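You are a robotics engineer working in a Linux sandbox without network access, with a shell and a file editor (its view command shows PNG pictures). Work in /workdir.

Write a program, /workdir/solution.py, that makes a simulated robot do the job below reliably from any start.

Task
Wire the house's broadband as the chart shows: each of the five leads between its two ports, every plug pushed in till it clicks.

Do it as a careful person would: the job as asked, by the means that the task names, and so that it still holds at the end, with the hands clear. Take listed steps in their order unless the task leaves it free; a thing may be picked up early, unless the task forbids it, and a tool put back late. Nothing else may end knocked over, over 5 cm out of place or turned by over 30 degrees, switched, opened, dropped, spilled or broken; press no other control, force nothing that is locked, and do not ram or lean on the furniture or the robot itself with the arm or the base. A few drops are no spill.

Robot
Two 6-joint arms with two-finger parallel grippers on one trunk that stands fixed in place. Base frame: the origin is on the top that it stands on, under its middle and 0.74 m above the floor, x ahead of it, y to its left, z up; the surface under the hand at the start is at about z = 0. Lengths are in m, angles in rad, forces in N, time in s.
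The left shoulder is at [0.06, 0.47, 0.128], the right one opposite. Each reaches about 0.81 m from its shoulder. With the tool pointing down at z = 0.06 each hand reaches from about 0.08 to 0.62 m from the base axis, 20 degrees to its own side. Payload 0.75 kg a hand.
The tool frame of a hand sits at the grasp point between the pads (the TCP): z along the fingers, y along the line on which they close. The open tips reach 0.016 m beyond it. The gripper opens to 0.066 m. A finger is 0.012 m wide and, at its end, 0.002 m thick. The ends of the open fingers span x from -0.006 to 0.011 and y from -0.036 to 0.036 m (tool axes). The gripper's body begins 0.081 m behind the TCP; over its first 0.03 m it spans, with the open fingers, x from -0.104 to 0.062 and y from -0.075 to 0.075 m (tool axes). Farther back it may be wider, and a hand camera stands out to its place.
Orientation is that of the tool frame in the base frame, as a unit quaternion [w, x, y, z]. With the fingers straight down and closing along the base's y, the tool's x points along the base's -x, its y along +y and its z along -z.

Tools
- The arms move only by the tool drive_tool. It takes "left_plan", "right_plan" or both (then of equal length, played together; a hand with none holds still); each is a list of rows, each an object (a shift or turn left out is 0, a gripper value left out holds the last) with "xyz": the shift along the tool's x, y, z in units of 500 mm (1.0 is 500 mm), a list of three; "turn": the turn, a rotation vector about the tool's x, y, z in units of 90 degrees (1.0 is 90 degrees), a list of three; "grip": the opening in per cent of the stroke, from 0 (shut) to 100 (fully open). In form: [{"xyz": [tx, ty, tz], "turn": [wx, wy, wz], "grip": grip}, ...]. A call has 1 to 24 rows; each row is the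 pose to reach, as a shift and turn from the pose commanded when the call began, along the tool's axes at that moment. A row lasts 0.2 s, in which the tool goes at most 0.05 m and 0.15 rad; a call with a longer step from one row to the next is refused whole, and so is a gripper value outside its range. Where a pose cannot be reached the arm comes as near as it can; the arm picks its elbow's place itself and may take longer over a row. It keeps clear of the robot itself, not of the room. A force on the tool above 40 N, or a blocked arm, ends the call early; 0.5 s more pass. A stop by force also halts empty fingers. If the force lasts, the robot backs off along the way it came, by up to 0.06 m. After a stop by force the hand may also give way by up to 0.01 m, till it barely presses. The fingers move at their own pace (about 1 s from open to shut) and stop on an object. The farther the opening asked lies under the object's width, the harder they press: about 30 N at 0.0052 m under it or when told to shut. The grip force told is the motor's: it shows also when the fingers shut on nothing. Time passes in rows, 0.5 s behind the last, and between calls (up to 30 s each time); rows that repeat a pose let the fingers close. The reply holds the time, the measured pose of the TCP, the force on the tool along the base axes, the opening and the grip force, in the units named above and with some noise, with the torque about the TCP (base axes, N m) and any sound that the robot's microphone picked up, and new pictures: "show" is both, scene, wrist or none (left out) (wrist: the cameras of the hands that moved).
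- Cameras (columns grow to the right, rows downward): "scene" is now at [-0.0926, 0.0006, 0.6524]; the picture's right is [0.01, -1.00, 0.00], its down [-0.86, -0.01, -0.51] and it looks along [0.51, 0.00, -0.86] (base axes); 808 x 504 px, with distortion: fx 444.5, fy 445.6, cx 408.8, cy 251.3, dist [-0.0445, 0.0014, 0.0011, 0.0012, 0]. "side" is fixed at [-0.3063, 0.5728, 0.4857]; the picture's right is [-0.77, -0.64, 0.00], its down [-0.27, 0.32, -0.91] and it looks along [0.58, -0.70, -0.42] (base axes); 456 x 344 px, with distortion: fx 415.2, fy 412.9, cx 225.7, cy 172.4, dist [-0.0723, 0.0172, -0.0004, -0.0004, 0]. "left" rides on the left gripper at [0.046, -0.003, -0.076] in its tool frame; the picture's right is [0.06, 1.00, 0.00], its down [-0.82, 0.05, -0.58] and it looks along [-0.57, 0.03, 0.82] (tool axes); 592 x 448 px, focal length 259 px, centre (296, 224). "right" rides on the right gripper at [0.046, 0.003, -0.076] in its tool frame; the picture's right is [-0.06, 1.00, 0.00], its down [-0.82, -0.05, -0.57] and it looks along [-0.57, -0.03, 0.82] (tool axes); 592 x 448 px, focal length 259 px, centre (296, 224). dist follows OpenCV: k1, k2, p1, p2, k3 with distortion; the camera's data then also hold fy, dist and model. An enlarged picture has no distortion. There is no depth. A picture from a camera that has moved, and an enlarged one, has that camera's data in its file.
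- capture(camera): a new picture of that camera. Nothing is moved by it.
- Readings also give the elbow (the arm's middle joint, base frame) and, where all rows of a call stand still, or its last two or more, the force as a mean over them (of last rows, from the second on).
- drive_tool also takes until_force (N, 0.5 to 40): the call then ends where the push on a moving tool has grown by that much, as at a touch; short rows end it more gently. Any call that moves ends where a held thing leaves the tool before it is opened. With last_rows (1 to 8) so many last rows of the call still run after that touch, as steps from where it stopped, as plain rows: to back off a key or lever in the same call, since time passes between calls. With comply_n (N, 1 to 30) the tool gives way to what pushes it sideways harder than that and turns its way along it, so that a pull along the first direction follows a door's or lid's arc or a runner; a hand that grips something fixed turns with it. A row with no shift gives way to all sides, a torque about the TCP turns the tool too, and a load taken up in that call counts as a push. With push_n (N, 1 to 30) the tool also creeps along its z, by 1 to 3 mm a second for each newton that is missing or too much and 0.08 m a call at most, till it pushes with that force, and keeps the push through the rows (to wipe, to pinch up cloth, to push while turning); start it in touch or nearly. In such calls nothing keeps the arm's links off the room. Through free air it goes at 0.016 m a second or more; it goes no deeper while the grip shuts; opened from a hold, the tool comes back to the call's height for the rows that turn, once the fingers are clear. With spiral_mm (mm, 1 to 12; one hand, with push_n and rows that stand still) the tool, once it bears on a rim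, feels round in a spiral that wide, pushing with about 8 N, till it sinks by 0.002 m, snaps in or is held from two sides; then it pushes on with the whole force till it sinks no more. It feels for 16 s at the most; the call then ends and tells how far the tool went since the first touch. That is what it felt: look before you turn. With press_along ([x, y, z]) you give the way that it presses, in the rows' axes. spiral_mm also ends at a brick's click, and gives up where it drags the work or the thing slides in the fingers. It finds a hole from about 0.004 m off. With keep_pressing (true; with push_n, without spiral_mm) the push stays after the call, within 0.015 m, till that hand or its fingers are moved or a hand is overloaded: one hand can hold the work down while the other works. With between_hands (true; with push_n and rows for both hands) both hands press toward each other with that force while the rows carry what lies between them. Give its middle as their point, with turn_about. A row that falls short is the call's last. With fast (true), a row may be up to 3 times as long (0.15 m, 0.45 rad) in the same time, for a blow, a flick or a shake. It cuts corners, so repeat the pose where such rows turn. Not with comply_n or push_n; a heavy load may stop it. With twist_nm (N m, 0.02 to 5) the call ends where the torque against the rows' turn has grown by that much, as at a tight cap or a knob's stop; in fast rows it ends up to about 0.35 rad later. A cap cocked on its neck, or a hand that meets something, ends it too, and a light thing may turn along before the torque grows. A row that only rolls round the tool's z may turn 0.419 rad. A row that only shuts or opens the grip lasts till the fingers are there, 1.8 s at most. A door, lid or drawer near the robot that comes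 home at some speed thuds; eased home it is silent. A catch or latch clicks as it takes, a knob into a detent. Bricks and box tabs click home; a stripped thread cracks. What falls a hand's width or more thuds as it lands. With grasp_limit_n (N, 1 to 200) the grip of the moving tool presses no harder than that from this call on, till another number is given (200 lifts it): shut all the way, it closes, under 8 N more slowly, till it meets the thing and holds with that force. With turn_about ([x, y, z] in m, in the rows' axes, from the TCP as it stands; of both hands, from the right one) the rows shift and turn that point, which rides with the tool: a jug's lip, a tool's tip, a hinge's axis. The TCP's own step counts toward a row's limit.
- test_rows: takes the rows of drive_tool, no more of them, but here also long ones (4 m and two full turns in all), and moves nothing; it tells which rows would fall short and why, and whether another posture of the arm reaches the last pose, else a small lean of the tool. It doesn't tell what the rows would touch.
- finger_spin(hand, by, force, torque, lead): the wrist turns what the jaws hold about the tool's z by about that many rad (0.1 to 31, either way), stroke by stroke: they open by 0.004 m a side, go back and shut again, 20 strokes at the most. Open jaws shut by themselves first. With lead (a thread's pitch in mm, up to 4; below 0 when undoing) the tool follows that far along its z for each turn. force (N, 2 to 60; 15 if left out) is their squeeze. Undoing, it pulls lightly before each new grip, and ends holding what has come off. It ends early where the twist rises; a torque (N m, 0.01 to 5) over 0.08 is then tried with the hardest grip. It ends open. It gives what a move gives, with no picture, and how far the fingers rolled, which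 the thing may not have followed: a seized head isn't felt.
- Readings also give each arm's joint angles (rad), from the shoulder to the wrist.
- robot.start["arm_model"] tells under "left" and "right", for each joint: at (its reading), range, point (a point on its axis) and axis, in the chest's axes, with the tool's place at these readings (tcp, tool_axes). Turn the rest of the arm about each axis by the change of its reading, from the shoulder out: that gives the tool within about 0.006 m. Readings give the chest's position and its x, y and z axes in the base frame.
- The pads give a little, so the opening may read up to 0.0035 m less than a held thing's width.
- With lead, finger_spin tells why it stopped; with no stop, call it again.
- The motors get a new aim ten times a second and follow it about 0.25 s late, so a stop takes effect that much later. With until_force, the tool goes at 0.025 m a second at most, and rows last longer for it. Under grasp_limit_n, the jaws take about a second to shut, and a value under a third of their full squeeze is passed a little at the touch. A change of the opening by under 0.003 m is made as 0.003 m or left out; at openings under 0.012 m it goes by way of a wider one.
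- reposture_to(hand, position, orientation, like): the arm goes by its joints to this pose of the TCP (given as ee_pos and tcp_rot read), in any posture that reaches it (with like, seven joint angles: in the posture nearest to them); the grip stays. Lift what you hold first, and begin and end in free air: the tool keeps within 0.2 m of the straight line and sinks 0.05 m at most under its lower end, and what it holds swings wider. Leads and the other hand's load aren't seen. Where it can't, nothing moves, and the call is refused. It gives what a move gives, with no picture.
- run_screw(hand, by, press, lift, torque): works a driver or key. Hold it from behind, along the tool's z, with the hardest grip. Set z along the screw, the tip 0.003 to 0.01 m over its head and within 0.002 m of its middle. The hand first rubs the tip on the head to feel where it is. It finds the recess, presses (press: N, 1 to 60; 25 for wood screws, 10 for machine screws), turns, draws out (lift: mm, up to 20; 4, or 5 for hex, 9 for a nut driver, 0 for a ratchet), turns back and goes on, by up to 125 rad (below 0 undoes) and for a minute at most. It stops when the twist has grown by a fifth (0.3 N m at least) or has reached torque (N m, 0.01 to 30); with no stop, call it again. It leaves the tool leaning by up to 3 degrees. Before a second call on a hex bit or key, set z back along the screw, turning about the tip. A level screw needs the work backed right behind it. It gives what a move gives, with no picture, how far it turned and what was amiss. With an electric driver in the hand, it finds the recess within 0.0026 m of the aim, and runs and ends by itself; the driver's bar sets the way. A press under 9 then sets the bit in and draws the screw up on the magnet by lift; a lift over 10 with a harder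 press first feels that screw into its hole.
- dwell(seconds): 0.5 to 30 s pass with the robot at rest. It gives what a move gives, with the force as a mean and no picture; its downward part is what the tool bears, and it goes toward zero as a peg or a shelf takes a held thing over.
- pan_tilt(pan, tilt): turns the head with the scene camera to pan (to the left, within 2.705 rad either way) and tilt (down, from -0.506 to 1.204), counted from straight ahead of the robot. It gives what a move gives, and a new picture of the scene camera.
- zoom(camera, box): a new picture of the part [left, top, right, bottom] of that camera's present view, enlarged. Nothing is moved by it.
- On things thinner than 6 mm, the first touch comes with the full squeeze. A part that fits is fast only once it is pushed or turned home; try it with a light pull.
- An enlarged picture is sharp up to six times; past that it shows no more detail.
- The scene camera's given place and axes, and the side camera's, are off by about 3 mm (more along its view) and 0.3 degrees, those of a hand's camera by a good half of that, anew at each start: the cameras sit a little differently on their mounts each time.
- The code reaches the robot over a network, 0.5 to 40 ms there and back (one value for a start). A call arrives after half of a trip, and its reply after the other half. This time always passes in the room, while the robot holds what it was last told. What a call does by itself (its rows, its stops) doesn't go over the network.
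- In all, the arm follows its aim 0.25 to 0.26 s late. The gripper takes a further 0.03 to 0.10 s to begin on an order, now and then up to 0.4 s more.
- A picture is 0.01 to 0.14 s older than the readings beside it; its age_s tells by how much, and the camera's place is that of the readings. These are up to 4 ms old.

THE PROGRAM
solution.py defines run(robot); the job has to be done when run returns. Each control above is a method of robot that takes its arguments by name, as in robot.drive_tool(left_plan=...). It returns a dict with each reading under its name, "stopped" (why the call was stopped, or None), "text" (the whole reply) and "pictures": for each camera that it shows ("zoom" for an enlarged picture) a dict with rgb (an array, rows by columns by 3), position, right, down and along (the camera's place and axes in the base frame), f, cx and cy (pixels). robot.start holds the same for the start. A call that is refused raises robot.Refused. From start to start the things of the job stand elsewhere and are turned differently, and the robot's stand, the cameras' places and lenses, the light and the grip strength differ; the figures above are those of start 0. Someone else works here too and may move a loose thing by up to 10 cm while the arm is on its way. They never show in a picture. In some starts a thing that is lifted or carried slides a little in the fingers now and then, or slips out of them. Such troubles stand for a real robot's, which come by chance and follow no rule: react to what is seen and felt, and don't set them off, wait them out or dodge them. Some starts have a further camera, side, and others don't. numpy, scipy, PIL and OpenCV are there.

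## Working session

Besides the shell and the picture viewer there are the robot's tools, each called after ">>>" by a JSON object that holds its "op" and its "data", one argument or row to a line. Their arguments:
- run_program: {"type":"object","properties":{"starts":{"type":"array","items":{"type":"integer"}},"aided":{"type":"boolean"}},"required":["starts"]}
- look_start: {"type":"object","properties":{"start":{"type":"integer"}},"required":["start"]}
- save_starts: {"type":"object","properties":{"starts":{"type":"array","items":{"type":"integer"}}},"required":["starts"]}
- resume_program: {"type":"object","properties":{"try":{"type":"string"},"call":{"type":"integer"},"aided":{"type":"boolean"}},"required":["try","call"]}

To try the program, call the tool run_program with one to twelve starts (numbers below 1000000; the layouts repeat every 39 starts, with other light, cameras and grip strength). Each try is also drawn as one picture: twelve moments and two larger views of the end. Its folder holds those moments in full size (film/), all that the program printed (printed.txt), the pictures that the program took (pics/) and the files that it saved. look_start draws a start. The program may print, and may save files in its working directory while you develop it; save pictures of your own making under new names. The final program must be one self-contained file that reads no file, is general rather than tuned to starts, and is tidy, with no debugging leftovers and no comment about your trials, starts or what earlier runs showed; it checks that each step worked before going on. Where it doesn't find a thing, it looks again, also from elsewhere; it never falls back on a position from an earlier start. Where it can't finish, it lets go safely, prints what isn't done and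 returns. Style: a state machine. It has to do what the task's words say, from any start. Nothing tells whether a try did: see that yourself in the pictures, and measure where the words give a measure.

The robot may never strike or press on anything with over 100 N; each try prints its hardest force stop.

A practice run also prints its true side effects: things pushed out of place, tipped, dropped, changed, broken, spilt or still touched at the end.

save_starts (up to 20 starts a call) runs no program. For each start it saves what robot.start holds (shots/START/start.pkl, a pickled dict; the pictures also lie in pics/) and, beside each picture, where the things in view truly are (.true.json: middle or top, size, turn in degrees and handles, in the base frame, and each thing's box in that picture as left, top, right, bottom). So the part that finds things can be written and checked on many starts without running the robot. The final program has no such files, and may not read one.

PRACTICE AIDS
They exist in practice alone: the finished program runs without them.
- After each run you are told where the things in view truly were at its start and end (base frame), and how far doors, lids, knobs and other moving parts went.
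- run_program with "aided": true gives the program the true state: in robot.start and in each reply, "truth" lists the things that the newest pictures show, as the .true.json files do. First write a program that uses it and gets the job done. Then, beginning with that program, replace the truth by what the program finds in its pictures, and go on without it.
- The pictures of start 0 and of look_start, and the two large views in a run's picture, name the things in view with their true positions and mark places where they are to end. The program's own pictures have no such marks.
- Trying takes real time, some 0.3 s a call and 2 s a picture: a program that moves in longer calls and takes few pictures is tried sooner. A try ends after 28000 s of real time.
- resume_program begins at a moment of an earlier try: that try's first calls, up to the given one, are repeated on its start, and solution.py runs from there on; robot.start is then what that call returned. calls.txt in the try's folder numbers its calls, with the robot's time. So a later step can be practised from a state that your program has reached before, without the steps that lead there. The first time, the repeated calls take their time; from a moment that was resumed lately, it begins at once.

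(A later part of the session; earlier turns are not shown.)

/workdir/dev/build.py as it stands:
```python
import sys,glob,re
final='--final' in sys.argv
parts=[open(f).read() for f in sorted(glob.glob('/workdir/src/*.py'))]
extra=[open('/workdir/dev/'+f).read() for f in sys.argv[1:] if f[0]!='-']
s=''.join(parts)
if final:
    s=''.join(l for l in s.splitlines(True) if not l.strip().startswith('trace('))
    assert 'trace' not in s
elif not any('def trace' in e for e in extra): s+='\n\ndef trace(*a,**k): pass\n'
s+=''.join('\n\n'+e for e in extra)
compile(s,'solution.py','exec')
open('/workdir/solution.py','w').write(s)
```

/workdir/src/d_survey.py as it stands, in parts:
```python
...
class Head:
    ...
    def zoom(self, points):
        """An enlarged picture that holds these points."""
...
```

View /workdir/dev/v/m2.png

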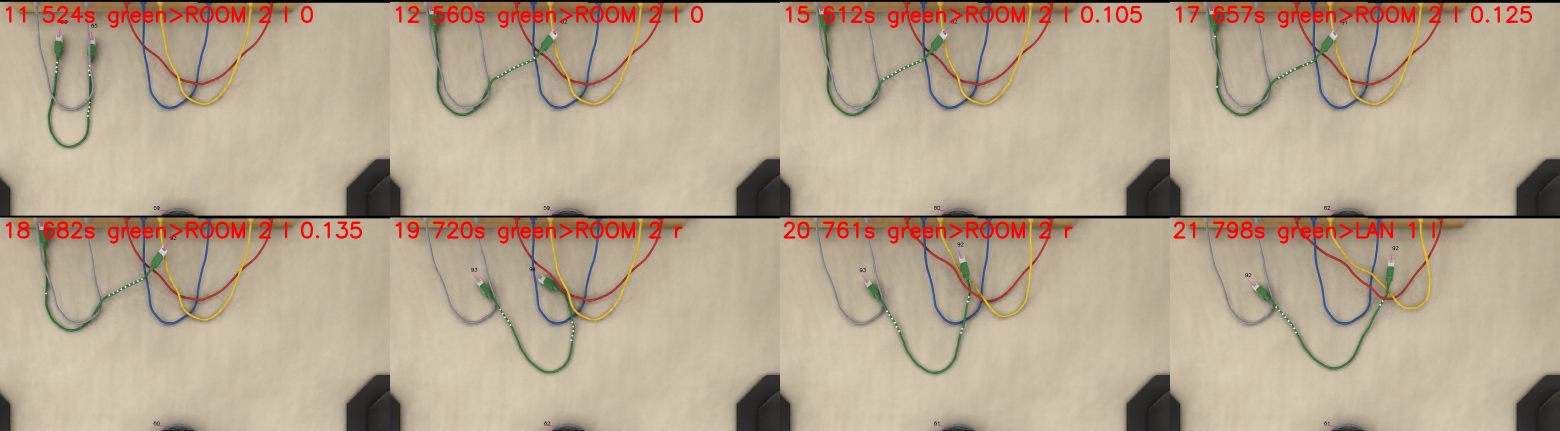

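View /workdir/dev/v/m.png

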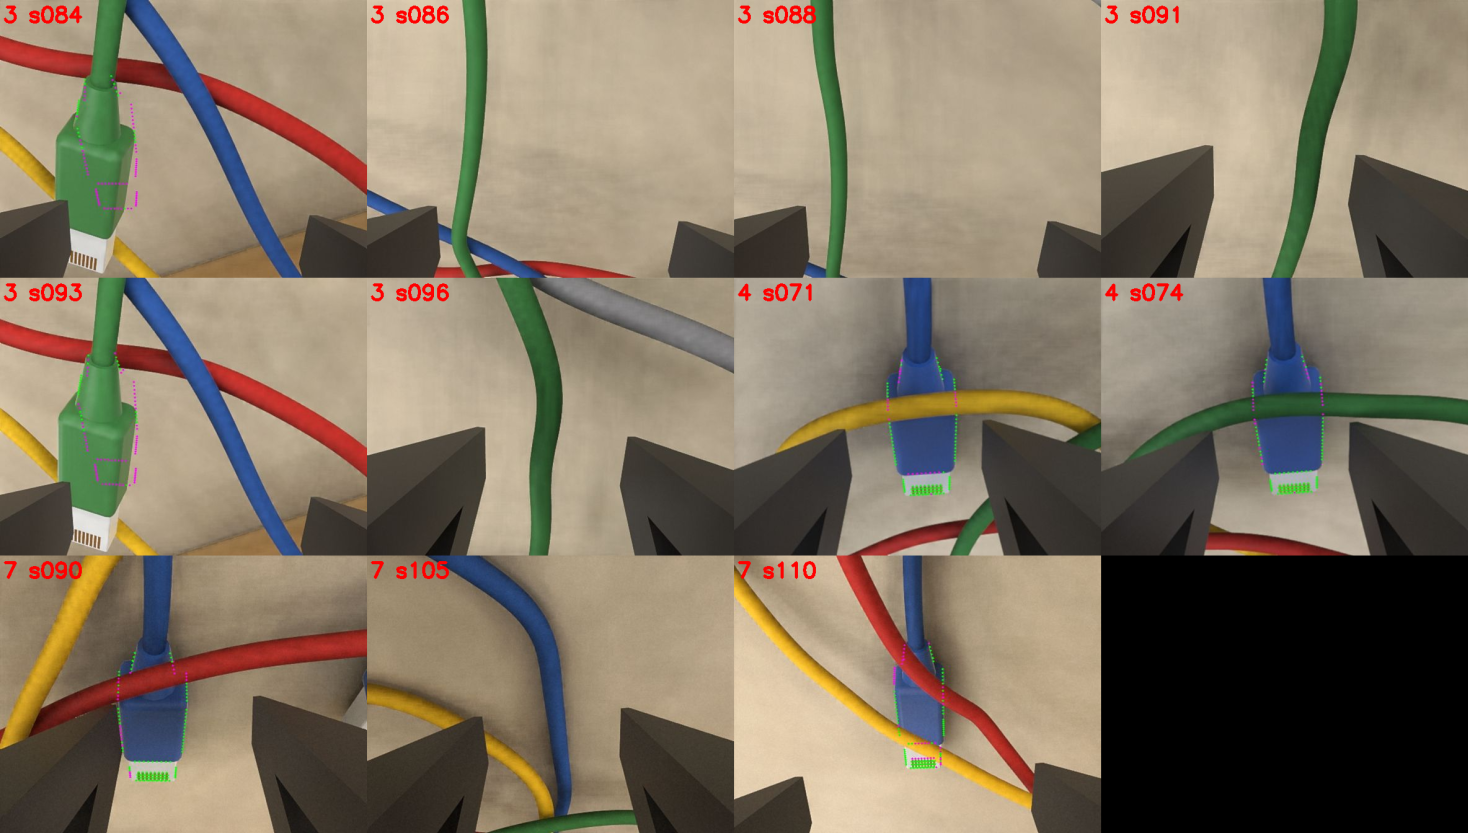

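```bash
cd /workdir && grep -E " (58[0-9]|59[0-9])\.[0-9] s" runs/041_start1/calls.txt | tr '\n' ';'; grep -h width runs/041_start[3457]/log.txt | awk '$3<0.012{printf "%s:%s ",$1,$3}'; cat > dev/t6.py <<'E'
def run(robot):
    r=robot.capture(camera='left');cv2.imwrite('a.png',r['pictures']['left']['rgb'][...,::-1])
    r=robot.zoom(camera='scene',box=[200,200,520,400]);cv2.imwrite('b.png',r['pictures']['zoom']['rgb'][...,::-1])
E
python3 dev/build.py rs.py t6.py
```

```text
374 581.2 s drive_tool;375 582.1 s drive_tool;376 585.1 s drive_tool;377 585.1 s zoom;378 585.9 s reposture_to;379 587.0 s drive_tool;380 590.8 s drive_tool;381 592.5 s drive_tool;382 593.5 s drive_tool;383 595.6 s drive_tool;384 597.6 s drive_tool;385 598.9 s drive_tool;386 598.9 s zoom;387 599.0 s zoom;408.6:0.0029 628.8:0.0005 673.3:0.0014 699.5:0.0019 465.6:0.0056 495.4:0.0032 697.5:0.003 209.8:0.0032 269.5:0.0032 305.8:0.0035 770.3:0.0035 
```

```bash
cd /workdir && wc -l src/*.py && cat src/a_geom.py src/e_arm.py
```

```text
  200 src/a_geom.py
   96 src/b_board.py
  202 src/c_plug.py
   66 src/d_chart.py
  106 src/d_survey.py
  253 src/e_arm.py
  159 src/f_plan.py
  300 src/g_job.py
 1382 total
import itertools
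from dataclasses import dataclass

import cv2
import numpy as np
from scipy import ndimage
from scipy.optimize import linear_sum_assignment
from scipy.spatial.transform import Rotation

MM = 0.001
DEG = np.pi / 180


# ------------------------------------------------------------------ geometry

def rot(vector):
    return Rotation.from_rotvec(vector).as_matrix()


def rotvec(matrix):
    return Rotation.from_matrix(matrix).as_rotvec()


def pose(position=(0, 0, 0), turn=(0, 0, 0)):
    """A 4 x 4 pose from a position and a rotation vector or matrix."""
    T = np.eye(4)
    T[:3, :3] = turn if np.ndim(turn) == 2 else rot(turn)
    T[:3, 3] = position
    return T


def flat_pose(x, y, z, yaw):
    return pose((x, y, z), (0, 0, yaw))


def inv(T):
    return pose(-T[:3, :3].T @ T[:3, 3], T[:3, :3].T)


def move(T, points):
    return np.asarray(points) @ T[:3, :3].T + T[:3, 3]


def difference(A, B):
    """Shift and turn that take pose A to pose B, along the axes of A."""
    D = inv(A) @ B
    return np.r_[D[:3, 3], rotvec(D[:3, :3])]


def stepped(T, step):
    return T @ pose(step[:3], step[3:])


def spread_at(T, spread):
    """The covariance of a small step in one frame, given its spreads in a frame that lies at T in it."""
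    R = T[:3, :3]
    A = np.block([[R, np.cross(T[:3, 3], R.T).T], [np.zeros((3, 3)), R]]) * spread
    return A @ A.T


def yaw_of(T):
    return np.arctan2(T[1, 0], T[0, 0])


def wrap(angle):
    return (angle + np.pi) % (2 * np.pi) - np.pi


def unit(v):
    return v / np.maximum(np.linalg.norm(v, axis=-1, keepdims=True), 1e-12)


def norm(v):
    return np.linalg.norm(v, axis=-1)


def grid(*axes):
    return np.stack(np.meshgrid(*axes, indexing="ij"), -1).reshape(-1, len(axes))


def blur(image, sigma):
    return cv2.GaussianBlur(np.asarray(image, np.float32), (0, 0), sigma)


def logs(rgb):
    return np.log(np.asarray(rgb, np.float32) + 5)


class View:
    """A picture without distortion, and the pose that is read for its camera."""

    def __init__(self, picture):
        self.rgb = np.asarray(picture["rgb"], np.float32)[..., :3]
        self.height, self.width = self.rgb.shape[:2]
        self.f = float(picture["f"])
        self.centre = np.array([picture["cx"], picture["cy"]], float) - 0.5
        axes = np.array([picture["right"], picture["down"], picture["along"]], float).T
        self.T = pose(picture["position"], rot(rotvec(axes)))

    def pixels(self, points):
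        """Where points, given in the camera's frame, fall in the picture."""
        return self.f * points[..., :2] / np.maximum(points[..., 2:], 1e-3) + self.centre

    def inside(self, pixels, margin=1):
        u, v = pixels[..., 0], pixels[..., 1]
        return (u >= margin) & (u <= self.width - 1 - margin) & (v >= margin) & (v <= self.height - 1 - margin)


def sample(image, pixels):
    """Bilinear samples of an image at an array of (column, row) places."""
    flat = np.asarray(pixels, np.float32).reshape(-1, 2)
    padded = np.zeros((-(-len(flat) // 1024) * 1024, 2), np.float32)
    padded[:len(flat)] = flat
    out = cv2.remap(image, padded.reshape(-1, 1024, 2), None, cv2.INTER_LINEAR, borderMode=cv2.BORDER_REPLICATE)
    return out.reshape((-1,) + image.shape[2:])[:len(flat)].reshape(pixels.shape[:-1] + image.shape[2:])


# -------------------------------------------------------------- edge fitting

class Edges:
    """Points on a model's edges: place, direction, the side that counts as outward, the step in
    brightness expected that way (0: any change of colour), how far to search at most, and a tag."""

    def __init__(self):
        self.parts = []

    def line(self, start, end, outward, count, step=0, reach=1.0, tag=0):
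        start, end = np.array(start, float), np.array(end, float)
        places = start + (end - start) * ((np.arange(count) + 0.5) / count)[:, None]
        self.parts.append(np.c_[places, np.tile(np.r_[unit(end - start), outward, step, reach, tag], (count, 1))])

    def table(self):
        return np.vstack(self.parts) if self.parts else np.zeros((0, 12))


def find_edges(view, T, table, reach, hidden=None):
    """Looks across each model edge for the picture's edge. Gives the image normals, the places found,
    which points could be looked at and which of them showed an edge."""
    points = move(T, table[:, :3])
    pixels = view.pixels(points)
    along = unit(view.pixels(move(T, table[:, :3] + 1e-4 * table[:, 3:6])) - pixels)
    normal = along[:, ::-1] * [1, -1]
    outward = view.pixels(move(T, table[:, :3] + 1e-4 * table[:, 6:9])) - pixels
    normal *= np.where((normal * outward).sum(1) < 0, -1, 1)[:, None]
    limit = np.maximum(np.minimum(reach, table[:, 10]) * view.f / points[:, 2].clip(0.02), 1.6)
    half = int(min(limit.max(), 40)) + 3
    offsets = np.arange(-half, half + 1.0)
    lines = pixels[:, None] + offsets[:, None] * normal[:, None]
    profile = sum(sample(view.rgb, lines + k * along[:, None]) for k in (-1.2, 0, 1.2)) / 3
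    slope = ndimage.gaussian_filter1d(profile, 0.8, axis=1, order=1)
    strength = np.where(table[:, 9:10] == 0, norm(slope) / np.sqrt(3), slope.mean(2) * table[:, 9:10])
    peak = np.zeros(strength.shape, bool)
    peak[:, 1:-1] = (strength[:, 1:-1] >= strength[:, :-2]) & (strength[:, 1:-1] > strength[:, 2:])
    peak &= (np.abs(offsets) <= limit[:, None]) & (strength > 1.5)
    merit = np.where(peak, np.sqrt(strength.clip(0)) * np.exp(-0.7 * (offsets / limit[:, None]) ** 2), 0)
    best = merit.argmax(1).clip(1, len(offsets) - 2)
    rows = np.arange(len(table))
    a, b, c = (strength[rows, best + k] for k in (-1, 0, 1))
    shift = offsets[best] + (0.5 * (a - c) / np.minimum(a - 2 * b + c, -1e-6)).clip(-1, 1)
    visible = view.inside(pixels, 3) & (points[:, 2] > 0.02)
    if hidden is not None:
        visible &= sample(hidden, pixels) < 0.5
    return normal, pixels + shift[:, None] * normal, visible, visible & (merit[rows, best] > 0)


class Fit:
    """A model's pose in the camera's frame, and how well the picture bears it out."""

    def __init__(self, T, table, visible, agree, information):
        self.T, self.table, self.visible, self.agree, self.information = T, table, visible, agree, information

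    def share(self, *tags):
        """The share of the visible edge points, of these tags or of all, that lie on edges."""
        chosen = self.visible & (np.isin(self.table[:, 11], tags) if tags else True)
        return (self.agree & chosen).sum() / max(chosen.sum(), 6)

    def count(self, *tags):
        return int((self.agree & np.isin(self.table[:, 11], tags)).sum())


def fit_edges(view, T, model, prior, reaches, hidden=None):
    """Moves the pose T (model to camera) till the edges of model(T) lie on the picture's.
    prior is (pose, spread or covariance of its six coordinates); reaches are search widths in m."""
    mean, spread = prior
    belief = np.linalg.inv(spread) if np.ndim(spread) == 2 else np.diag(1 / np.square(spread))
    for reach in reaches:
        table = model(T)
        normal, found, visible, seen = find_edges(view, T, table, reach, hidden)
        tolerance = max(0.4 * reach * view.f / max(T[2, 3], 0.03), 0.7)
        for _ in range(4):
            points = move(T, table[:, :3])
            error = ((found - view.pixels(points)) * normal).sum(1)
            pull = np.c_[normal, -(normal * points[:, :2]).sum(1) / points[:, 2]] * view.f / points[:, 2:]
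            pull = pull @ T[:3, :3]
            J = np.c_[pull, np.cross(table[:, :3], pull)]
            weight = seen / (1 + (error / tolerance) ** 2) ** 2 / (2 * tolerance) ** 2
            information = J.T @ (J * weight[:, None])
            T = stepped(T, np.linalg.solve(information + belief, J.T @ (weight * error) + belief @ difference(T, mean)))
    error = ((found - view.pixels(move(T, table[:, :3]))) * normal).sum(1)
    return Fit(T, table, visible, seen & (np.abs(error) < 1.5 * tolerance), information)


# ------------------------------------------------------------------- the arms

JOINTS = [0, 1, 3, 4, 5, 6]                                   # the six that move, of the seven that are read
SAG = np.array([0, 24, 17.7, 70, 46, 0]) * 1e-3               # how far a joint gives to its load (rad)
FRICTION = np.array([2.5, 1.9, 8, 3, 3.2, 2.6]) * 1e-3        # how far it trails its aim (rad),
LOADED_FRICTION = np.array([0, 15.6, 0, 0, 0, 0]) * 1e-3      # and how much farther under its load
STIFFNESS = np.array([60, 300, 350, 75, 140, 10])             # N m per rad
HAND_MIDDLE = np.array([-0.008, 0, -0.11])                    # where the hand's weight acts, tool frame
OPEN = 0.066
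FINGER_TIP = np.array([[8.5, 0, 16], [-1.5, 0, 16]]) * MM     # the corners of a finger's end, tool frame
# Points on the half-open fingers and on the gripper's body, tool frame.
HAND = np.array([(x, side * y, z) for z in range(16, -82, -6) for side in (-1, 1)
                 for x in np.linspace(-4.3 + 0.17 * z, 10.1 - 0.1 * z, 3)
                 for y in np.linspace(13, 13 + np.interp(z, [-81, -30, 16], [45, 38, 2]), 7)]
                + grid(range(-104, 63, 15), range(-75, 76, 15), [-81]).tolist()) * MM


class Trouble(Exception):
    """A step did not work."""


def tool_turn(lean):
    """The tool's axes with the fingers down and leaning forward by this angle."""
    return rot((0, -lean, 0)) @ np.diag([-1.0, 1.0, -1.0])


def above(T, height):
    return pose((0, 0, height)) @ T


def behind_tool(T, distance):
    return T @ pose((0, 0, -distance))


def line(start, end, pace):
    """The poses after start on the straight way to end, at most pace apart."""
    step = difference(start, end)
    rows = int(max(1, np.ceil(norm(step[:3]) / pace), np.ceil(norm(step[3:]) / min(0.14, 4.5 * pace))))
    return [stepped(start, step * k / rows) for k in range(1, rows + 1)]


def finger_edges(width):
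    """The outline of the fingers' ends, as the hand's camera sees it."""
    edges, y = Edges(), width / 2 / MM + 0.15
    for s in (-1, 1):
        scale = np.array([1, s, 1]) * MM
        edges.line(scale * [7.5, y, 16], scale * [-0.5, y, 16], (0, -s, 0), 10, 1)
        edges.line(scale * [-1.8, y, 14], scale * [-5.25, y, -6], (-1, 0, 0), 12, 1)
        edges.line(scale * [8.7, y + 3.6, 14], scale * [10.1, y + 14.8, 0], (1, 0, 0), 12, 1)
    return edges.table()


class Chain:
    """The kinematics of an arm."""

    def __init__(self, model, chest):
        self.at = np.array(model["at"])[JOINTS]
        self.limits = np.array(model["range"])[JOINTS]
        self.points = move(chest, np.array(model["point"])[JOINTS])
        self.axes = unit(np.array(model["axis"])[JOINTS]) @ chest[:3, :3].T
        self.tool = chest @ pose(model["tcp"], rotvec(np.array(model["tool_axes"]).T))
        self.wrist = move(inv(self.tool), self.points[4])
        self.span = norm(np.diff(self.points[[1, 2, 4]], axis=0)).sum()

    def forward(self, q):
        """The tool's pose, the joints' axes and a point on each."""
        T, axes, points = np.eye(4), [], []
        for turn, axis, point in zip(rot(self.axes * (q - self.at)[:, None]), self.axes, self.points):
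            axes.append(T[:3, :3] @ axis)
            points.append(move(T, point))
            T = T @ pose(point - turn @ point, turn)
        return T @ self.tool, np.array(axes), np.array(points)

    def inverse(self, T, q):
        """The joint angles for a pose, found from q on, or None."""
        for _ in range(40):
            now, axes, points = self.forward(q)
            error = np.r_[T[:3, 3] - now[:3, 3], rotvec(T[:3, :3] @ now[:3, :3].T)]
            if norm(error) < 1e-5:
                return q
            J = np.c_[np.cross(axes, now[:3, 3] - points), axes].T
            step = np.linalg.solve(J.T @ J + 1e-4 * np.eye(6), J.T @ error)
            q = (q + step * min(1, 0.4 / norm(step))).clip(*self.limits.T)
        return None

    def lead(self, q, way, push=None):
        """How far the motors must aim beyond q for the joints to get there, each turning its way (-1 to 1).
        push is a point in the tool's frame and the force that it is to press with."""
        tool, axes, points = self.forward(q)
        elbow, wrist, hand = (np.cross(axes, place - points)[:, 2] for place in (points[2], points[4], move(tool, HAND_MIDDLE)))
        load = 0.5 * elbow * (np.arange(6) < 2) + 0.5 * wrist + hand
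        torque = 0 if push is None else np.cross(axes, move(tool, push[0]) - points) @ push[1]
        return SAG * load + way * (FRICTION + LOADED_FRICTION * np.abs(load)) + torque / STIFFNESS

    def ease(self, T):
        """From 0 to 1: how far a pose lies from a stretched arm, a straight wrist, the joints' ends and the mast."""
        wrist = move(T, self.wrist)
        stretch = (self.span - norm(wrist - self.points[1]) - 0.006) / 0.03
        mast = (norm(wrist[:2] - [-0.06, 0]) - 0.15) / 0.04
        if min(stretch, mast) <= 0:
            return 0.0
        q = self.inverse(T, self.at)
        if q is None:
            return 0.0
        ends = (np.abs(q[:, None] - self.limits).min() - 0.08) / 0.2
        return float(np.clip(min(stretch, mast, ends, (q[4] - 0.08) / 0.3), 0, 1))


class Arm:
    """One arm. Poses passed in and out are true ones: the readings, corrected by what the hand's camera has seen."""

    def __init__(self, robot, side):
        self.robot, self.side = robot, side
        self.sign = 1 if side == "left" else -1
        start = robot.start
        self.chain = Chain(start["arm_model"][side], pose(start["chest position"], np.array(start["chest axes"]).T))
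        self.offset, self.twist, self.clicked = np.zeros(3), np.eye(3), False
        self.note(start)
        self.aim, self.aim_lost = self.read, True
        self.wide = View(start["pictures"][side])
        self.mount = self.camera = inv(self.read) @ self.wide.T
        self.white = None

    def note(self, reply):
        side = self.side
        w, x, y, z = reply[side + "_tcp_rot"]
        self.reply = reply
        self.clicked |= any(line.startswith("heard") and "snap" in line for line in reply["text"].splitlines())
        self.read = pose(reply[side + "_ee_pos"], Rotation.from_quat([x, y, z, w]).as_matrix())
        self.force = np.array(reply[side + "_wrist_force"], float)
        self.width = reply[side + "_gripper_width"]
        self.q = np.array(reply[side + "_joint angles"])[JOINTS]

    def true(self, T):
        return pose(T[:3, 3] + self.offset, T[:3, :3] @ self.twist)

    def as_read(self, T):
        return pose(T[:3, 3] - self.offset, T[:3, :3] @ self.twist.T)

    @property
    def tool(self):
        return self.true(self.read)

    def correct(self, view, truly):
        """Takes note that the camera truly was at this pose when it took the picture."""
        read, tool = self.as_read(view.T @ inv(self.camera)), truly @ inv(self.camera)
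        self.offset, self.twist = tool[:3, 3] - read[:3, 3], rot(rotvec(read[:3, :3].T @ tool[:3, :3]))

    def ease(self, *poses):
        return min(self.chain.ease(self.as_read(T)) for T in poses)

    def drive(self, aims, opening=None, **options):
        """Sends the motors through these aims (as read). Tells why it was stopped, if it was."""
        aims = [aim for a, b in zip([self.aim] + aims, aims) for aim in line(a, b, 0.048)]
        for first in range(0, len(aims), 24):
            rows = []
            for aim in aims[first:first + 24]:
                step = difference(self.aim, aim)
                rows.append({"xyz": (step[:3] / 0.5).tolist(), "turn": (step[3:] / (np.pi / 2)).tolist()})
                if opening is not None:
                    rows[-1]["grip"] = float(np.clip(100 * opening / OPEN, 0, 100))
            self.note(self.robot.drive_tool(**{self.side + "_plan": rows}, **options))
            self.aim = aim
            if self.reply["stopped"]:
                self.aim_lost = True
                trace("stopped", self.reply["stopped"])
                return self.reply["stopped"]
        return None

    def go(self, *targets, pace=0.03, opening=None, push=None):
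        """Moves in straight lines through the targets, with the motors' aims making up for sag and friction."""
        if self.aim_lost:
            self.relax()
        aims, start, q = [], self.read, self.q
        for target in map(self.as_read, targets):
            places = [start] + line(start, target, pace)
            postures = []
            for place in places:
                q = self.chain.inverse(place, q)
                if q is None:
                    raise Trouble(f"the {self.side} arm does not reach that far")
                postures.append(q)
            ways = (np.diff(postures, axis=0) * len(places) / 0.002).clip(-1, 1)
            aims += [self.chain.forward(q + self.chain.lead(q, way, push))[0] for q, way in zip(postures, [0.8 * ways[0], *ways])]
            start = target
        return self.drive(aims + aims[-1:], opening)

    def settle(self, target, tolerance, **options):
        """Goes to a pose; where something holds the tool off it, aims a little beyond. Gives what it is still off by."""
        beyond = np.zeros(3)
        for _ in range(3):
            if self.go(pose(beyond) @ target, **options):
                raise Trouble(f"the {self.side} hand was stopped")
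            error = (self.tool - target)[:3, 3]
            if norm(error) < tolerance:
                break
            beyond = (beyond - 0.8 * error).clip(-7 * MM, 7 * MM)
        return error

    def relax(self):
        """Takes all push off the tool where it stands. After this the motors' aim is known again."""
        q = self.chain.inverse(self.read, self.q)
        q = self.q if q is None else q
        like = np.zeros(7)
        like[JOINTS] = q + self.chain.lead(q, 0)
        aim = self.chain.forward(like[JOINTS])[0]
        self.note(self.robot.reposture_to(hand=self.side, position=aim[:3, 3].tolist(), like=like.tolist(),
                                          orientation=np.roll(Rotation.from_matrix(aim[:3, :3]).as_quat(), 1).tolist()))
        self.aim, self.aim_lost = aim, False

    def grip(self, opening):
        self.drive([self.aim], opening)

    def push(self, tip, direction, force):
        """Pushes the tip of a held thing this way, giving way to the sides."""
        self.aim_lost = True
        return self.drive([self.aim] * 7, push_n=force, comply_n=1,
                          press_along=(self.tool[:3, :3].T @ direction).tolist(), turn_about=tip.tolist())

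    def park(self):
        """Goes up and aside, out of the head camera's view of the table."""
        self.go(above(self.tool, max(0.13 - self.tool[2, 3], 0)), pose((0.24, self.sign * 0.45, 0.22), tool_turn(0)))
        self.grip(OPEN)
        self.aim_lost = True  # the other arm's calls may set this one's aim anew

    def look(self, at, zoom):
        """A picture of the hand's camera, enlarged about a point, with the mask of what the fingers hide."""
        size = np.array([self.wide.width, self.wide.height])
        half = size / (2 * zoom)
        middle = self.wide.pixels(move(inv(self.tool @ self.camera), at)).clip(half, size - half)
        box = np.r_[middle - half, middle + half].round().astype(int).tolist()
        view = View(self.robot.zoom(camera=self.side, box=box)["pictures"]["zoom"])
        view.T = self.true(view.T @ inv(self.mount)) @ self.camera
        hidden = np.zeros((view.height, view.width), np.uint8)
        inner = self.width / 2 / MM + 0.2
        finger = np.array([[9, inner, 16.3], [-1.8, inner, 16.3], [-16.5, inner, -70], [-16.5, inner + 200, -70],
                           [15, inner + 47, -40]]) * MM
        for s in (-1, 1):
            corners = view.pixels(move(inv(self.camera), finger * [1, s, 1]))
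            cv2.fillPoly(hidden, [corners.round().astype(np.int32)], 1)
        return view, hidden.astype(np.float32)

    def find_fingers(self):
        """Finds how the camera sits on the hand, from where it sees the open fingers; tells whether it could."""
        view, _ = self.look(move(self.tool, FINGER_TIP[1]), 1.8)
        table, given = finger_edges(self.width), inv(self.mount)
        fit = fit_edges(view, given, lambda _: table, (given, np.full(6, 0.003)), np.array([7, 5, 3, 2, 1.5, 1]) * MM)
        trace("fingers", self.side, fit.share(), difference(given, fit.T), view=view, fits=[fit])
        if fit.share() > 0.75:
            self.camera = inv(fit.T)
        return fit.share() > 0.75
```

```bash
cd /workdir && cat src/f_plan.py
```

```text
# ---------------------------------------------------- choosing what to do next

LEANS = np.array([30, 25, 35, 20, 40]) * DEG
CLEAR_BY = 0.052  # how far the hand comes and goes along its fingers, so as to pass the plugs in the ports
CORD_HEIGHT = 2.5 * MM


def grasp_pose(lean):
    """The tool in a plug's frame, with the finger ends just above the table and behind the boot's front."""
    corners = FINGER_TIP @ tool_turn(lean).T
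    return pose((-5.7 * MM - corners[:, 0].max(), 0, -4.8 * MM - corners[:, 2].min()), tool_turn(lean))


def ahead(T, distance):
    return T @ pose((distance, 0, 0))


@dataclass
class Step:
    """One errand: an arm takes a lead and brings its plug to the port, or only to a better place on the table."""
    colour: str
    port: str
    spot: np.ndarray   # what the fingers take: the plug's frame, or a like one on its cord
    behind: float      # how far behind the plug that is
    to_port: bool
    cost: float
    arm: Arm = None
    grasp: np.ndarray = None


class Planner:
    """Weighs the errands that the table offers."""

    def __init__(self, arms, board, chart):
        self.arms, self.board, self.chart = arms, board, chart
        self.table, self.wired, self.tried = None, set(), []

    def next_step(self, table):
        self.table = table
        steps = sorted((step for colour in self.chart for step in self.steps_for(colour)), key=lambda step: step.cost)
        trace("survey", survey=table, steps=steps)
        for step in steps:
            if self.choose_grasp(step) and (step.to_port or self.place_for(step, inv(step.grasp)) is not None):
                self.tried.append((step.port, step.spot[:2, 3].copy()))
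                return step
        return None

    def on_board(self, points):
        return move(inv(self.board), points)

    def loose_plugs(self, colour):
        plugs = [plug for plug in self.table.plugs[colour] if plug.score > (0.7 if colour == "grey" else 0.6)]
        return [plug for plug in plugs if self.table.at(self.table.open, move(plug.T, BOOT.mean(0))) > 0.5]

    def steps_for(self, colour):
        ports = [port for port in self.chart[colour] if port not in self.wired]
        plugs = self.loose_plugs(colour)[:len(ports)]
        others = self.other_leads(colour, True)
        ends = []
        if len(plugs) == 2:
            left = plugs[0].T[:3, 1] + plugs[1].T[:3, 1]
            pairs = zip(sorted(plugs, key=lambda plug: -plug.T[:3, 3] @ left), ports)
        else:
            pairs = itertools.product(plugs, ports)
        for plug, port in pairs:
            cost = 0 if len(ports) == 1 else 15 + 3 * (len(plugs) < 2) + self.beginning_cost(colour, plug, port)
            ends.append((port, plug.T, self.table.follow(colour, plug.T[:3, 3], yaw_of(plug.T) + np.pi), cost))
        if len(ports) == 1:
            seated = port_pose(self.board, self.other_port(colour, ports[0]))
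            ends.append((ports[0], None, self.table.follow(colour, seated[:3, 3], yaw_of(seated) + np.pi)[::-1], 4))
        for port, plug, course, cost in ends:
            spots = [] if plug is None else [(plug, 0, True, 0), (plug, 0, False, 2.5)]
            for k in range(9, min(32, len(course) - 4), 2):
                way = course[k - 1] - course[k + 3]
                spot = flat_pose(*course[k], CORD_HEIGHT, np.arctan2(way[1], way[0]))
                spots.append((spot, k * CORD_STEP, False, 3 + k / 6))
            for spot, behind, to_port, more in spots:
                more += 10 * self.crowding(others, spot)
                more += sum(0.5 + 4 * (norm(at - spot[:2, 3]) < 12 * MM) for name, at in self.tried if name == port)
                yield Step(colour, port, spot, behind, to_port, cost + more)

    def other_port(self, colour, port):
        return next(name for name in self.chart[colour] if name != port)

    def other_leads(self, colour, lying):
        """A map of the other leads; if lying, the cords that hang high from their ports count for little."""
        low = ((-self.on_board(self.table.places)[..., 0] - 0.03) / 0.08).clip(0.2, 1) if lying else 1
        return np.max([self.table.maps[other] * (low if self.wired & set(ports) else 1)
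                       for other, ports in self.chart.items() if other != colour], 0)

    def crowding(self, others, spot, margin=0):
        """About how many cords lie where the fingers would come down on this spot."""
        points = grid(np.arange(-20 - margin, 2 + margin), np.arange(-14 - margin, 15 + margin), [0]) * MM
        return float(self.table.at(others, move(spot, points)).mean() / 0.2)

    def beginning_cost(self, colour, plug, port):
        """A lead is best begun with the plug that draws its loop open, which leaves the other one in the clear,
        and when it will not come to lie on the loose plugs of others."""
        left, right = (PORTS[name] for name in self.chart[colour])
        opening = (PORTS[port] - self.on_board(plug.T[:3, 3])[1]) * (1 if PORTS[port] == left else -1)
        half, along = (left - right) / 2, np.linspace(-1, 1, 101)
        depth = 0.034 + (0.215 - 0.42 * half) * (1 - np.abs(along) ** (0.24 / half))
        loop = move(self.board, np.c_[-depth, right + half * (1 + along), 0 * along])[:, :2]
        covered = sum(np.exp(-(norm(loop - move(loose.T, [-0.008, 0, 0])[:2]) / 0.028) ** 2).max()
                      for other in self.chart if other != colour for loose in self.loose_plugs(other)[:2])
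        return 3 * covered - np.clip(opening, -0.1, 0.06) / 0.02

    def hand_is_clear(self, tool):
        """Whether the hand keeps off the board, its boxes and the plugs in them, on its way down to this pose."""
        x, y, z = self.on_board(np.vstack([move(behind_tool(tool, back), HAND) for back in (0, 0.015, 0.03)])).T
        hit = (y > BOARD_ENDS[0]) & (y < BOARD_ENDS[1]) & np.where(z < -0.033, x > -0.023, (x > -0.004) & (z < 0.036))
        for port in self.wired:
            hit |= (x > -0.038) & (np.abs(z) < 0.01) & (np.abs(y - PORTS[port]) < 0.01)
        return not hit.any()

    def port_ease(self, arm, port, grasp):
        seat = port_pose(self.board, port)
        return arm.ease(seat @ grasp, ahead(seat, -0.05) @ grasp)

    def choose_grasp(self, step):
        """Gives the step the arm and the lean that suit it best; tells whether any do."""
        choices = []
        for arm, (rank, lean) in itertools.product(self.arms, enumerate(LEANS)):
            grasp = grasp_pose(lean)
            tool = step.spot @ grasp
            ease = arm.ease(tool, behind_tool(tool, CLEAR_BY)) if self.hand_is_clear(tool) else 0
            if step.to_port and ease:
                ease = min(ease, self.port_ease(arm, step.port, grasp))
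            if ease > 0.3:
                lever = abs(port_pose(self.board, step.port)[1, 3] - arm.chain.points[0][1])
                choices.append((1 - ease + 0.05 * rank + lever, arm, grasp))
        if choices:
            _, step.arm, step.grasp = min(choices, key=lambda choice: choice[0])
        return bool(choices)

    def place_for(self, step, held):
        """A clear place for the step's plug, from where an arm can take it to its port. Gives the tool's pose there."""
        other = self.other_port(step.colour, step.port)
        outward = np.sign(PORTS[step.port] - PORTS[other])
        others, now = self.other_leads(step.colour, False), self.on_board(ahead(step.spot, step.behind)[:3, 3])[:2]
        places = []
        for x, y in grid(-np.arange(0.085, 0.23, 0.015), PORTS[step.port] + np.arange(-0.24, 0.25, 0.015)):
            span = outward * (y - PORTS[other])
            if other in self.wired and (span < 0.06 or np.hypot(x, span) > 0.27):
                continue
            place = self.board @ flat_pose(x, y, LYING_HEIGHT - PORT_HEIGHT, outward * 20 * DEG * (other in self.wired))
            cost = 10 * self.crowding(others, place, 10) + norm(now - (x, y)) / 0.1 + abs(y - PORTS[step.port]) / 0.2
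            cost += sum(2 * (norm(at - place[:2, 3]) < 0.025) for name, at in self.tried if name == step.port)
            places.append((cost + (other not in self.wired) * max(outward * (now[1] - y), 0) / 0.03, place))
        usual = grasp_pose(LEANS[0])
        for _, place in sorted(places, key=lambda entry: entry[0]):
            tool = ahead(place, -step.behind) @ inv(held)
            if step.arm.ease(tool, above(tool, 0.08)) > 0.4 and any(
                    arm.ease(place @ usual, pose((0.015, -0.02 * arm.sign, 0)) @ place @ usual) > 0.6
                    and self.port_ease(arm, step.port, usual) > 0.3 for arm in self.arms):
                return tool
        return None
```

```bash
cd /workdir && cat src/g_job.py | head -c 29000
```

```text
# -------------------------------------------------------------------- the job

CARRY_HEIGHT = 0.088
HEAD_POSES = [(0, 0.9), (0.3, 0.9), (-0.3, 0.9), (0, 0.7), (0, 1.1)]
ENTERED = 4.5 * MM
MOST_ROUNDS = 22


def level(T):
    return flat_pose(*T[:3, 3], yaw_of(T))


class Job:
    """The state machine. Each state does its part, checks it and gives the next state."""

    def __init__(self, robot):
        self.robot, self.head = robot, Head(robot)
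        self.arms = [Arm(robot, "left"), Arm(robot, "right")]
        self.board = self.plan = self.step = self.arm = self.held = self.beyond = None
        self.rounds = self.attempts = 0

    def run(self):
        state = self.clear_view
        while state:
            trace("state", state.__name__)
            try:
                state = state()
            except (Trouble, self.robot.Refused) as trouble:
                print(f"{state.__name__}: {trouble}")
                trace("trouble", state.__name__, str(trouble))
                state = {self.recover: self.let_go, self.lay_down: self.let_go, self.let_go: None}.get(
                    state, self.recover if self.step else None)
        if self.plan is None:
            print("Not done: no lead is wired.")
            return
        for colour, ports in self.plan.chart.items():
            for port in set(ports) - self.plan.wired:
                print(f"Not done: the {colour} lead is not in {port}.")

    # Getting to know the place

    def clear_view(self):
        for arm in self.arms:
            arm.park()
        return self.find_board

    def find_board(self):
        for pan, tilt in HEAD_POSES:
            self.head.turn(pan, tilt)
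            self.board = find_board(self.head.zoom(grid([0.33, 0.53], [-0.42, 0.38], [PORT_HEIGHT])))
            if self.board is not None:
                trace("board", self.board[:3, 3], yaw_of(self.board))
                return self.read_chart
        raise Trouble("the ports were not found")

    def read_chart(self):
        corners = move(self.board, grid([CHART_BEHIND], [-0.36, 0.24], [-0.03, 0.32]))
        for pan, tilt in HEAD_POSES:
            self.head.turn(pan, tilt)
            chart = read_chart(self.head.zoom(corners), self.board)
            if chart:
                self.plan = Planner(self.arms, self.board, chart)
                return self.calibrate
        raise Trouble("the chart could not be read")

    def calibrate(self):
        """Each hand looks at its fingers and at the ports, to learn how it lies beside its readings."""
        for arm in self.arms:
            middle = PORTS["LAN 2"] + 0.01 if arm.sign > 0 else (PORTS["ROOM 2"] + PORTS["ROOM 3"]) / 2
            fingers = arm.find_fingers()
            for back, aside in ((0.12, 0), (0.15, 0.02), (0.10, 0.01)):
                place = self.board @ pose((-back, middle + arm.sign * aside, 0.045), tool_turn(25 * DEG))
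                arm.go(place)
                fingers = fingers or arm.find_fingers()
                view, hidden = arm.look(move(self.board, [0, middle, 0]), 1.8)
                fit = sight_ports(view, hidden, arm.camera, self.board, PORTS, np.r_[[8 * MM] * 3, 2 * DEG, 2 * DEG, 3 * DEG])
                if fingers and fit.share() > 0.8 and fit.agree.sum() > 200:
                    break
            else:
                arm.park()
                raise Trouble(f"the {arm.side} hand did not see the ports")
            arm.correct(view, self.board @ inv(fit.T))
            trace("calibrated", arm.side, np.r_[arm.offset, rotvec(arm.twist)], view=view, fits=[fit])
            arm.park()
        return self.survey

    def survey(self):
        self.step = None
        self.rounds += 1
        if len(self.plan.wired) == len(PORTS):
            return None
        if self.rounds > MOST_ROUNDS:
            raise Trouble("too many tries")
        for pan, tilt in HEAD_POSES:
            self.head.turn(pan, tilt)
            views = [self.head.zoom(grid([0.06, self.board[0, 3]], ys, [0])) for ys in ([-0.52, 0.03], [-0.03, 0.52])]
            self.step = self.plan.next_step(Survey(views, self.board))
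            if self.step:
                self.arm = self.step.arm
                trace("step", self.step.colour, self.step.port, self.arm.side, not self.step.to_port, self.step.behind)
                return self.hover
        raise Trouble("no loose end of a lead was found within reach")

    # Taking a lead

    def see_spot(self, reach):
        """Looks for what the step takes, within reach of where it is expected, and corrects its pose."""
        arm, step = self.arm, self.step
        view, hidden = arm.look(move(step.spot, BOOT.mean(0)), 3.2)
        arm.white = np.median(view.rgb[hidden < 0.5], 0)
        T = inv(view.T) @ step.spot
        tones = Tones(view, arm.white, T[2, 3], hidden)
        if step.behind:
            score, T = find_cord(tones, T, step.colour, reach)
            trace("cord", score, difference(step.spot, view.T @ T), view=view)
            found = score > 0.4
        else:
            score, fit, contacts = find_lying(tones, T, step.colour, reach)
            trace("plug", score, contacts, fit.share(), difference(step.spot, view.T @ fit.T), view=view, fits=[fit])
            found, T = score > 0.6 and fit.share() > 0.5, fit.T
        if not found:
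            raise Trouble(f"the {step.colour} lead is not where it was seen")
        step.spot = level(view.T @ T)

    def hover(self):
        far = behind_tool(self.step.spot @ self.step.grasp, 0.072)
        if self.arm.go(above(far, 0.05), far, opening=0.044):
            raise Trouble("the hand was stopped on its way to the lead")
        self.see_spot(0.02)
        return self.descend

    def descend(self):
        """The fingers go down shut, so that no cord above gets between them, and open just over what they take."""
        arm, step = self.arm, self.step
        arm.go(behind_tool(step.spot @ step.grasp, 0.072), opening=0.002)
        arm.settle(behind_tool(step.spot @ step.grasp, 0.021), 4 * MM, pace=0.012)
        arm.grip(0.026)
        self.see_spot(0.008)
        for distance, tolerance in ((0.015, 1.6 * MM), (0, 2.2 * MM)):
            target = behind_tool(step.spot @ step.grasp, distance)
            error = arm.settle(target, tolerance, pace=0.004, opening=0.021) @ step.spot[:3, :3]
            trace("down", np.r_[error, 0, 0, 0], arm.force)
            if (np.abs(error) > (9 * MM if step.behind else [4 * MM, 3 * MM, 4.5 * MM])).any():
                raise Trouble("the fingers did not get down beside the lead")
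        return self.grasp

    def grasp(self):
        arm, step = self.arm, self.step
        arm.grip(0)
        trace("width", arm.width)
        if not (0.0015 if step.behind else 0.009) < arm.width < 0.0145:
            raise Trouble("the fingers did not close on the lead alone")
        error = difference(step.spot, arm.tool @ inv(step.grasp))
        self.held = inv(step.grasp) @ pose((-error[0], 0, -error[2]))
        return self.lift

    def see_held(self, view):
        """Finds anew how the plug sits in the fingers."""
        arm = self.arm
        if arm.width < 0.009:
            raise Trouble("the plug has slipped out of the fingers")
        T = inv(arm.camera) @ self.held
        fit, contacts = find_held(Tones(view, arm.white, T[2, 3]), T, self.step.colour)
        trace("held", contacts, fit.share(), difference(inv(self.step.grasp), arm.camera @ fit.T), view=view, fits=[fit])
        if not contacts or fit.share() < 0.7:
            raise Trouble("the plug does not show in the fingers as it should")
        self.held = arm.camera @ fit.T
        ends = move(inv(self.held), FINGER_TIP)[:, 0]
        lean = np.arcsin(self.held[2, 0])
        if ends.max() > -1.5 * MM or ends.min() < -0.026 or not 12 * DEG < lean < 50 * DEG:
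            raise Trouble("the plug has slid too far in the fingers")

    def lift(self):
        arm, step = self.arm, self.step
        drawn = pose(-min(step.behind, 0.03) * step.spot[:3, 0]) @ behind_tool(arm.tool, 0.016)
        clear = behind_tool(drawn, CLEAR_BY - 0.016)
        if arm.go(drawn, clear, above(clear, CARRY_HEIGHT - (clear @ self.held)[2, 3]), pace=0.015):
            raise Trouble("the lead is caught")
        if not step.to_port:
            return self.lay_down
        self.see_held(arm.look(move(arm.tool @ self.held, CONTACTS), 3.5)[0])
        return self.carry

    def lay_down(self):
        """Lays the held plug on a clear place. One that hangs from its cord is drawn backward as it comes down."""
        arm, step = self.arm, self.step
        tool = self.plan.place_for(step, self.held)
        if tool is None:
            tool = step.spot @ inv(self.held)
        over = above(pose(min(step.behind, 0.07) * (tool @ self.held)[:3, 0]) @ tool, CARRY_HEIGHT - LYING_HEIGHT)
        trace("lay", tool[:3, 3])
        arm.go(above(arm.tool, max(over[2, 3] - arm.tool[2, 3], 0)), over, above(tool, 0.012), pace=0.018)
        arm.go(above(tool, 0.002), pace=0.004)
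        return self.let_go

    # Plugging it in

    def tip_error(self):
        """Where the held plug's tip lies in the frame of its port."""
        return difference(port_pose(self.board, self.step.port), self.arm.tool @ self.held @ TIP)

    def carry(self):
        arm, port = self.arm, port_pose(self.board, self.step.port)
        tip = inv(self.held @ TIP)
        via = above(ahead(port, -0.035), CARRY_HEIGHT - PORT_HEIGHT)
        clear = min(-0.035 - move(inv(port), (arm.tool @ self.held @ TIP)[:3, 3])[0], 0)
        if arm.go(pose(port[:3, 0] * clear) @ arm.tool, via @ tip, ahead(port, -0.026) @ tip, pace=0.022):
            raise Trouble("the lead is caught")
        self.attempts = 0
        self.sight(4 * MM, 24)
        return self.line_up

    def sight(self, spread, least):
        """Sees the held plug and its port in one picture, and corrects the poses of both."""
        arm, port = self.arm, self.step.port
        view, hidden = arm.look(move(arm.tool @ self.held, CONTACTS + [0, 0, 0.004]), 3.5)
        self.see_held(view)
        hidden = np.maximum(hidden, plug_mask(view, inv(arm.camera) @ self.held))
        fit = sight_ports(view, hidden, arm.camera, self.board, [port], np.r_[[spread] * 3, [spread / 0.25] * 3])
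        before = arm.tool
        if fit.agree.sum() >= least and fit.share() > 0.6:
            arm.correct(view, self.board @ inv(fit.T))
        trace("sight", fit.agree.sum(), fit.share(), difference(before, arm.tool), self.tip_error(), view=view, fits=[fit])
        if least > 20 and (fit.agree.sum() < least or fit.share() <= 0.6):
            raise Trouble(f"{port} is not in sight")

    def line_up(self):
        """Brings the tip up to the port. What it is off by at each halt is allowed for at the next."""
        arm, port = self.arm, port_pose(self.board, self.step.port)
        self.attempts += 1
        self.beyond = np.zeros(6)
        for gap in (0.009, 0.003):
            arm.go(stepped(ahead(port, -gap), self.beyond) @ inv(self.held @ TIP), pace=gap / 3 + MM)
            error = self.tip_error() * [0, 1, 1, 1, 1, 1]
            trace("at" if gap > 0.005 else "try", self.tip_error())
            self.beyond -= 0.6 * error.clip(-1.5 * MM, 1.5 * MM)
            if gap > 0.005:
                self.sight(1.2 * MM, 16)
        return self.enter if np.abs(error[:3]).max() < 2 * MM and np.abs(error[3:]).max() < 2 * DEG else self.back_off

    def enter(self):
        """Slides the tip into the port, with a light push once it is there."""
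        arm, port, tip = self.arm, port_pose(self.board, self.step.port), self.held @ TIP
        arm.clicked = False
        for force in (0, 2, 4.5, 7):
            depth = max(self.tip_error()[0] + 2.5 * MM, 1.5 * MM)
            arm.go(stepped(ahead(port, depth), self.beyond) @ inv(tip), pace=0.0015, push=(tip[:3, 3], force * port[:3, 0]))
            trace("in", force, self.tip_error(), arm.force)
            if self.tip_error()[0] > ENTERED:
                return self.push_home
        return self.back_off

    def push_home(self):
        """Pushes harder and harder till the plug clicks."""
        arm, inward, tip = self.arm, self.board[:3, 0], (self.held @ TIP)[:3, 3]
        stopped = arm.go(pose(2 * MM * inward) @ arm.tool, pace=MM, push=(tip, 10 * inward))
        for force in (13, 16, 19, 22, 25, 27):
            if arm.clicked or stopped:
                break
            stopped = arm.push(tip, inward, force)
            trace("push", force, self.tip_error(), arm.force, arm.clicked)
        arm.relax()
        trace("relaxed", self.tip_error(), arm.force, arm.clicked)
        if not arm.clicked:
            return self.back_off
        self.plan.wired.add(self.step.port)
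        return self.let_go

    def back_off(self):
        arm, inward = self.arm, self.board[:3, 0]
        arm.go(pose(inward * (-0.022 - self.tip_error()[0])) @ arm.tool, pace=0.004)
        trace("back", self.tip_error())
        if self.attempts == 3:
            raise Trouble(f"the plug did not go into {self.step.port}")
        self.sight(1.5 * MM, 16)
        return self.line_up

    def let_go(self):
        arm = self.arm
        arm.grip(0.021)
        self.held = None
        arm.go(behind_tool(arm.tool, CLEAR_BY), pace=0.01)
        arm.park()
        return self.survey

    def recover(self):
        """After a step that failed: draws back what the hand still holds, so that it can be laid down."""
        arm = self.arm
        arm.relax()
        if self.held is None or arm.width < 0.0015:
            return self.let_go
        back = min(-0.06 - move(inv(self.board), (arm.tool @ self.held)[:3, 3])[0], 0)
        arm.go(pose(self.board[:3, 0] * back) @ arm.tool, pace=0.01)
        return self.lay_down


def run(robot):
    Job(robot).run()
```

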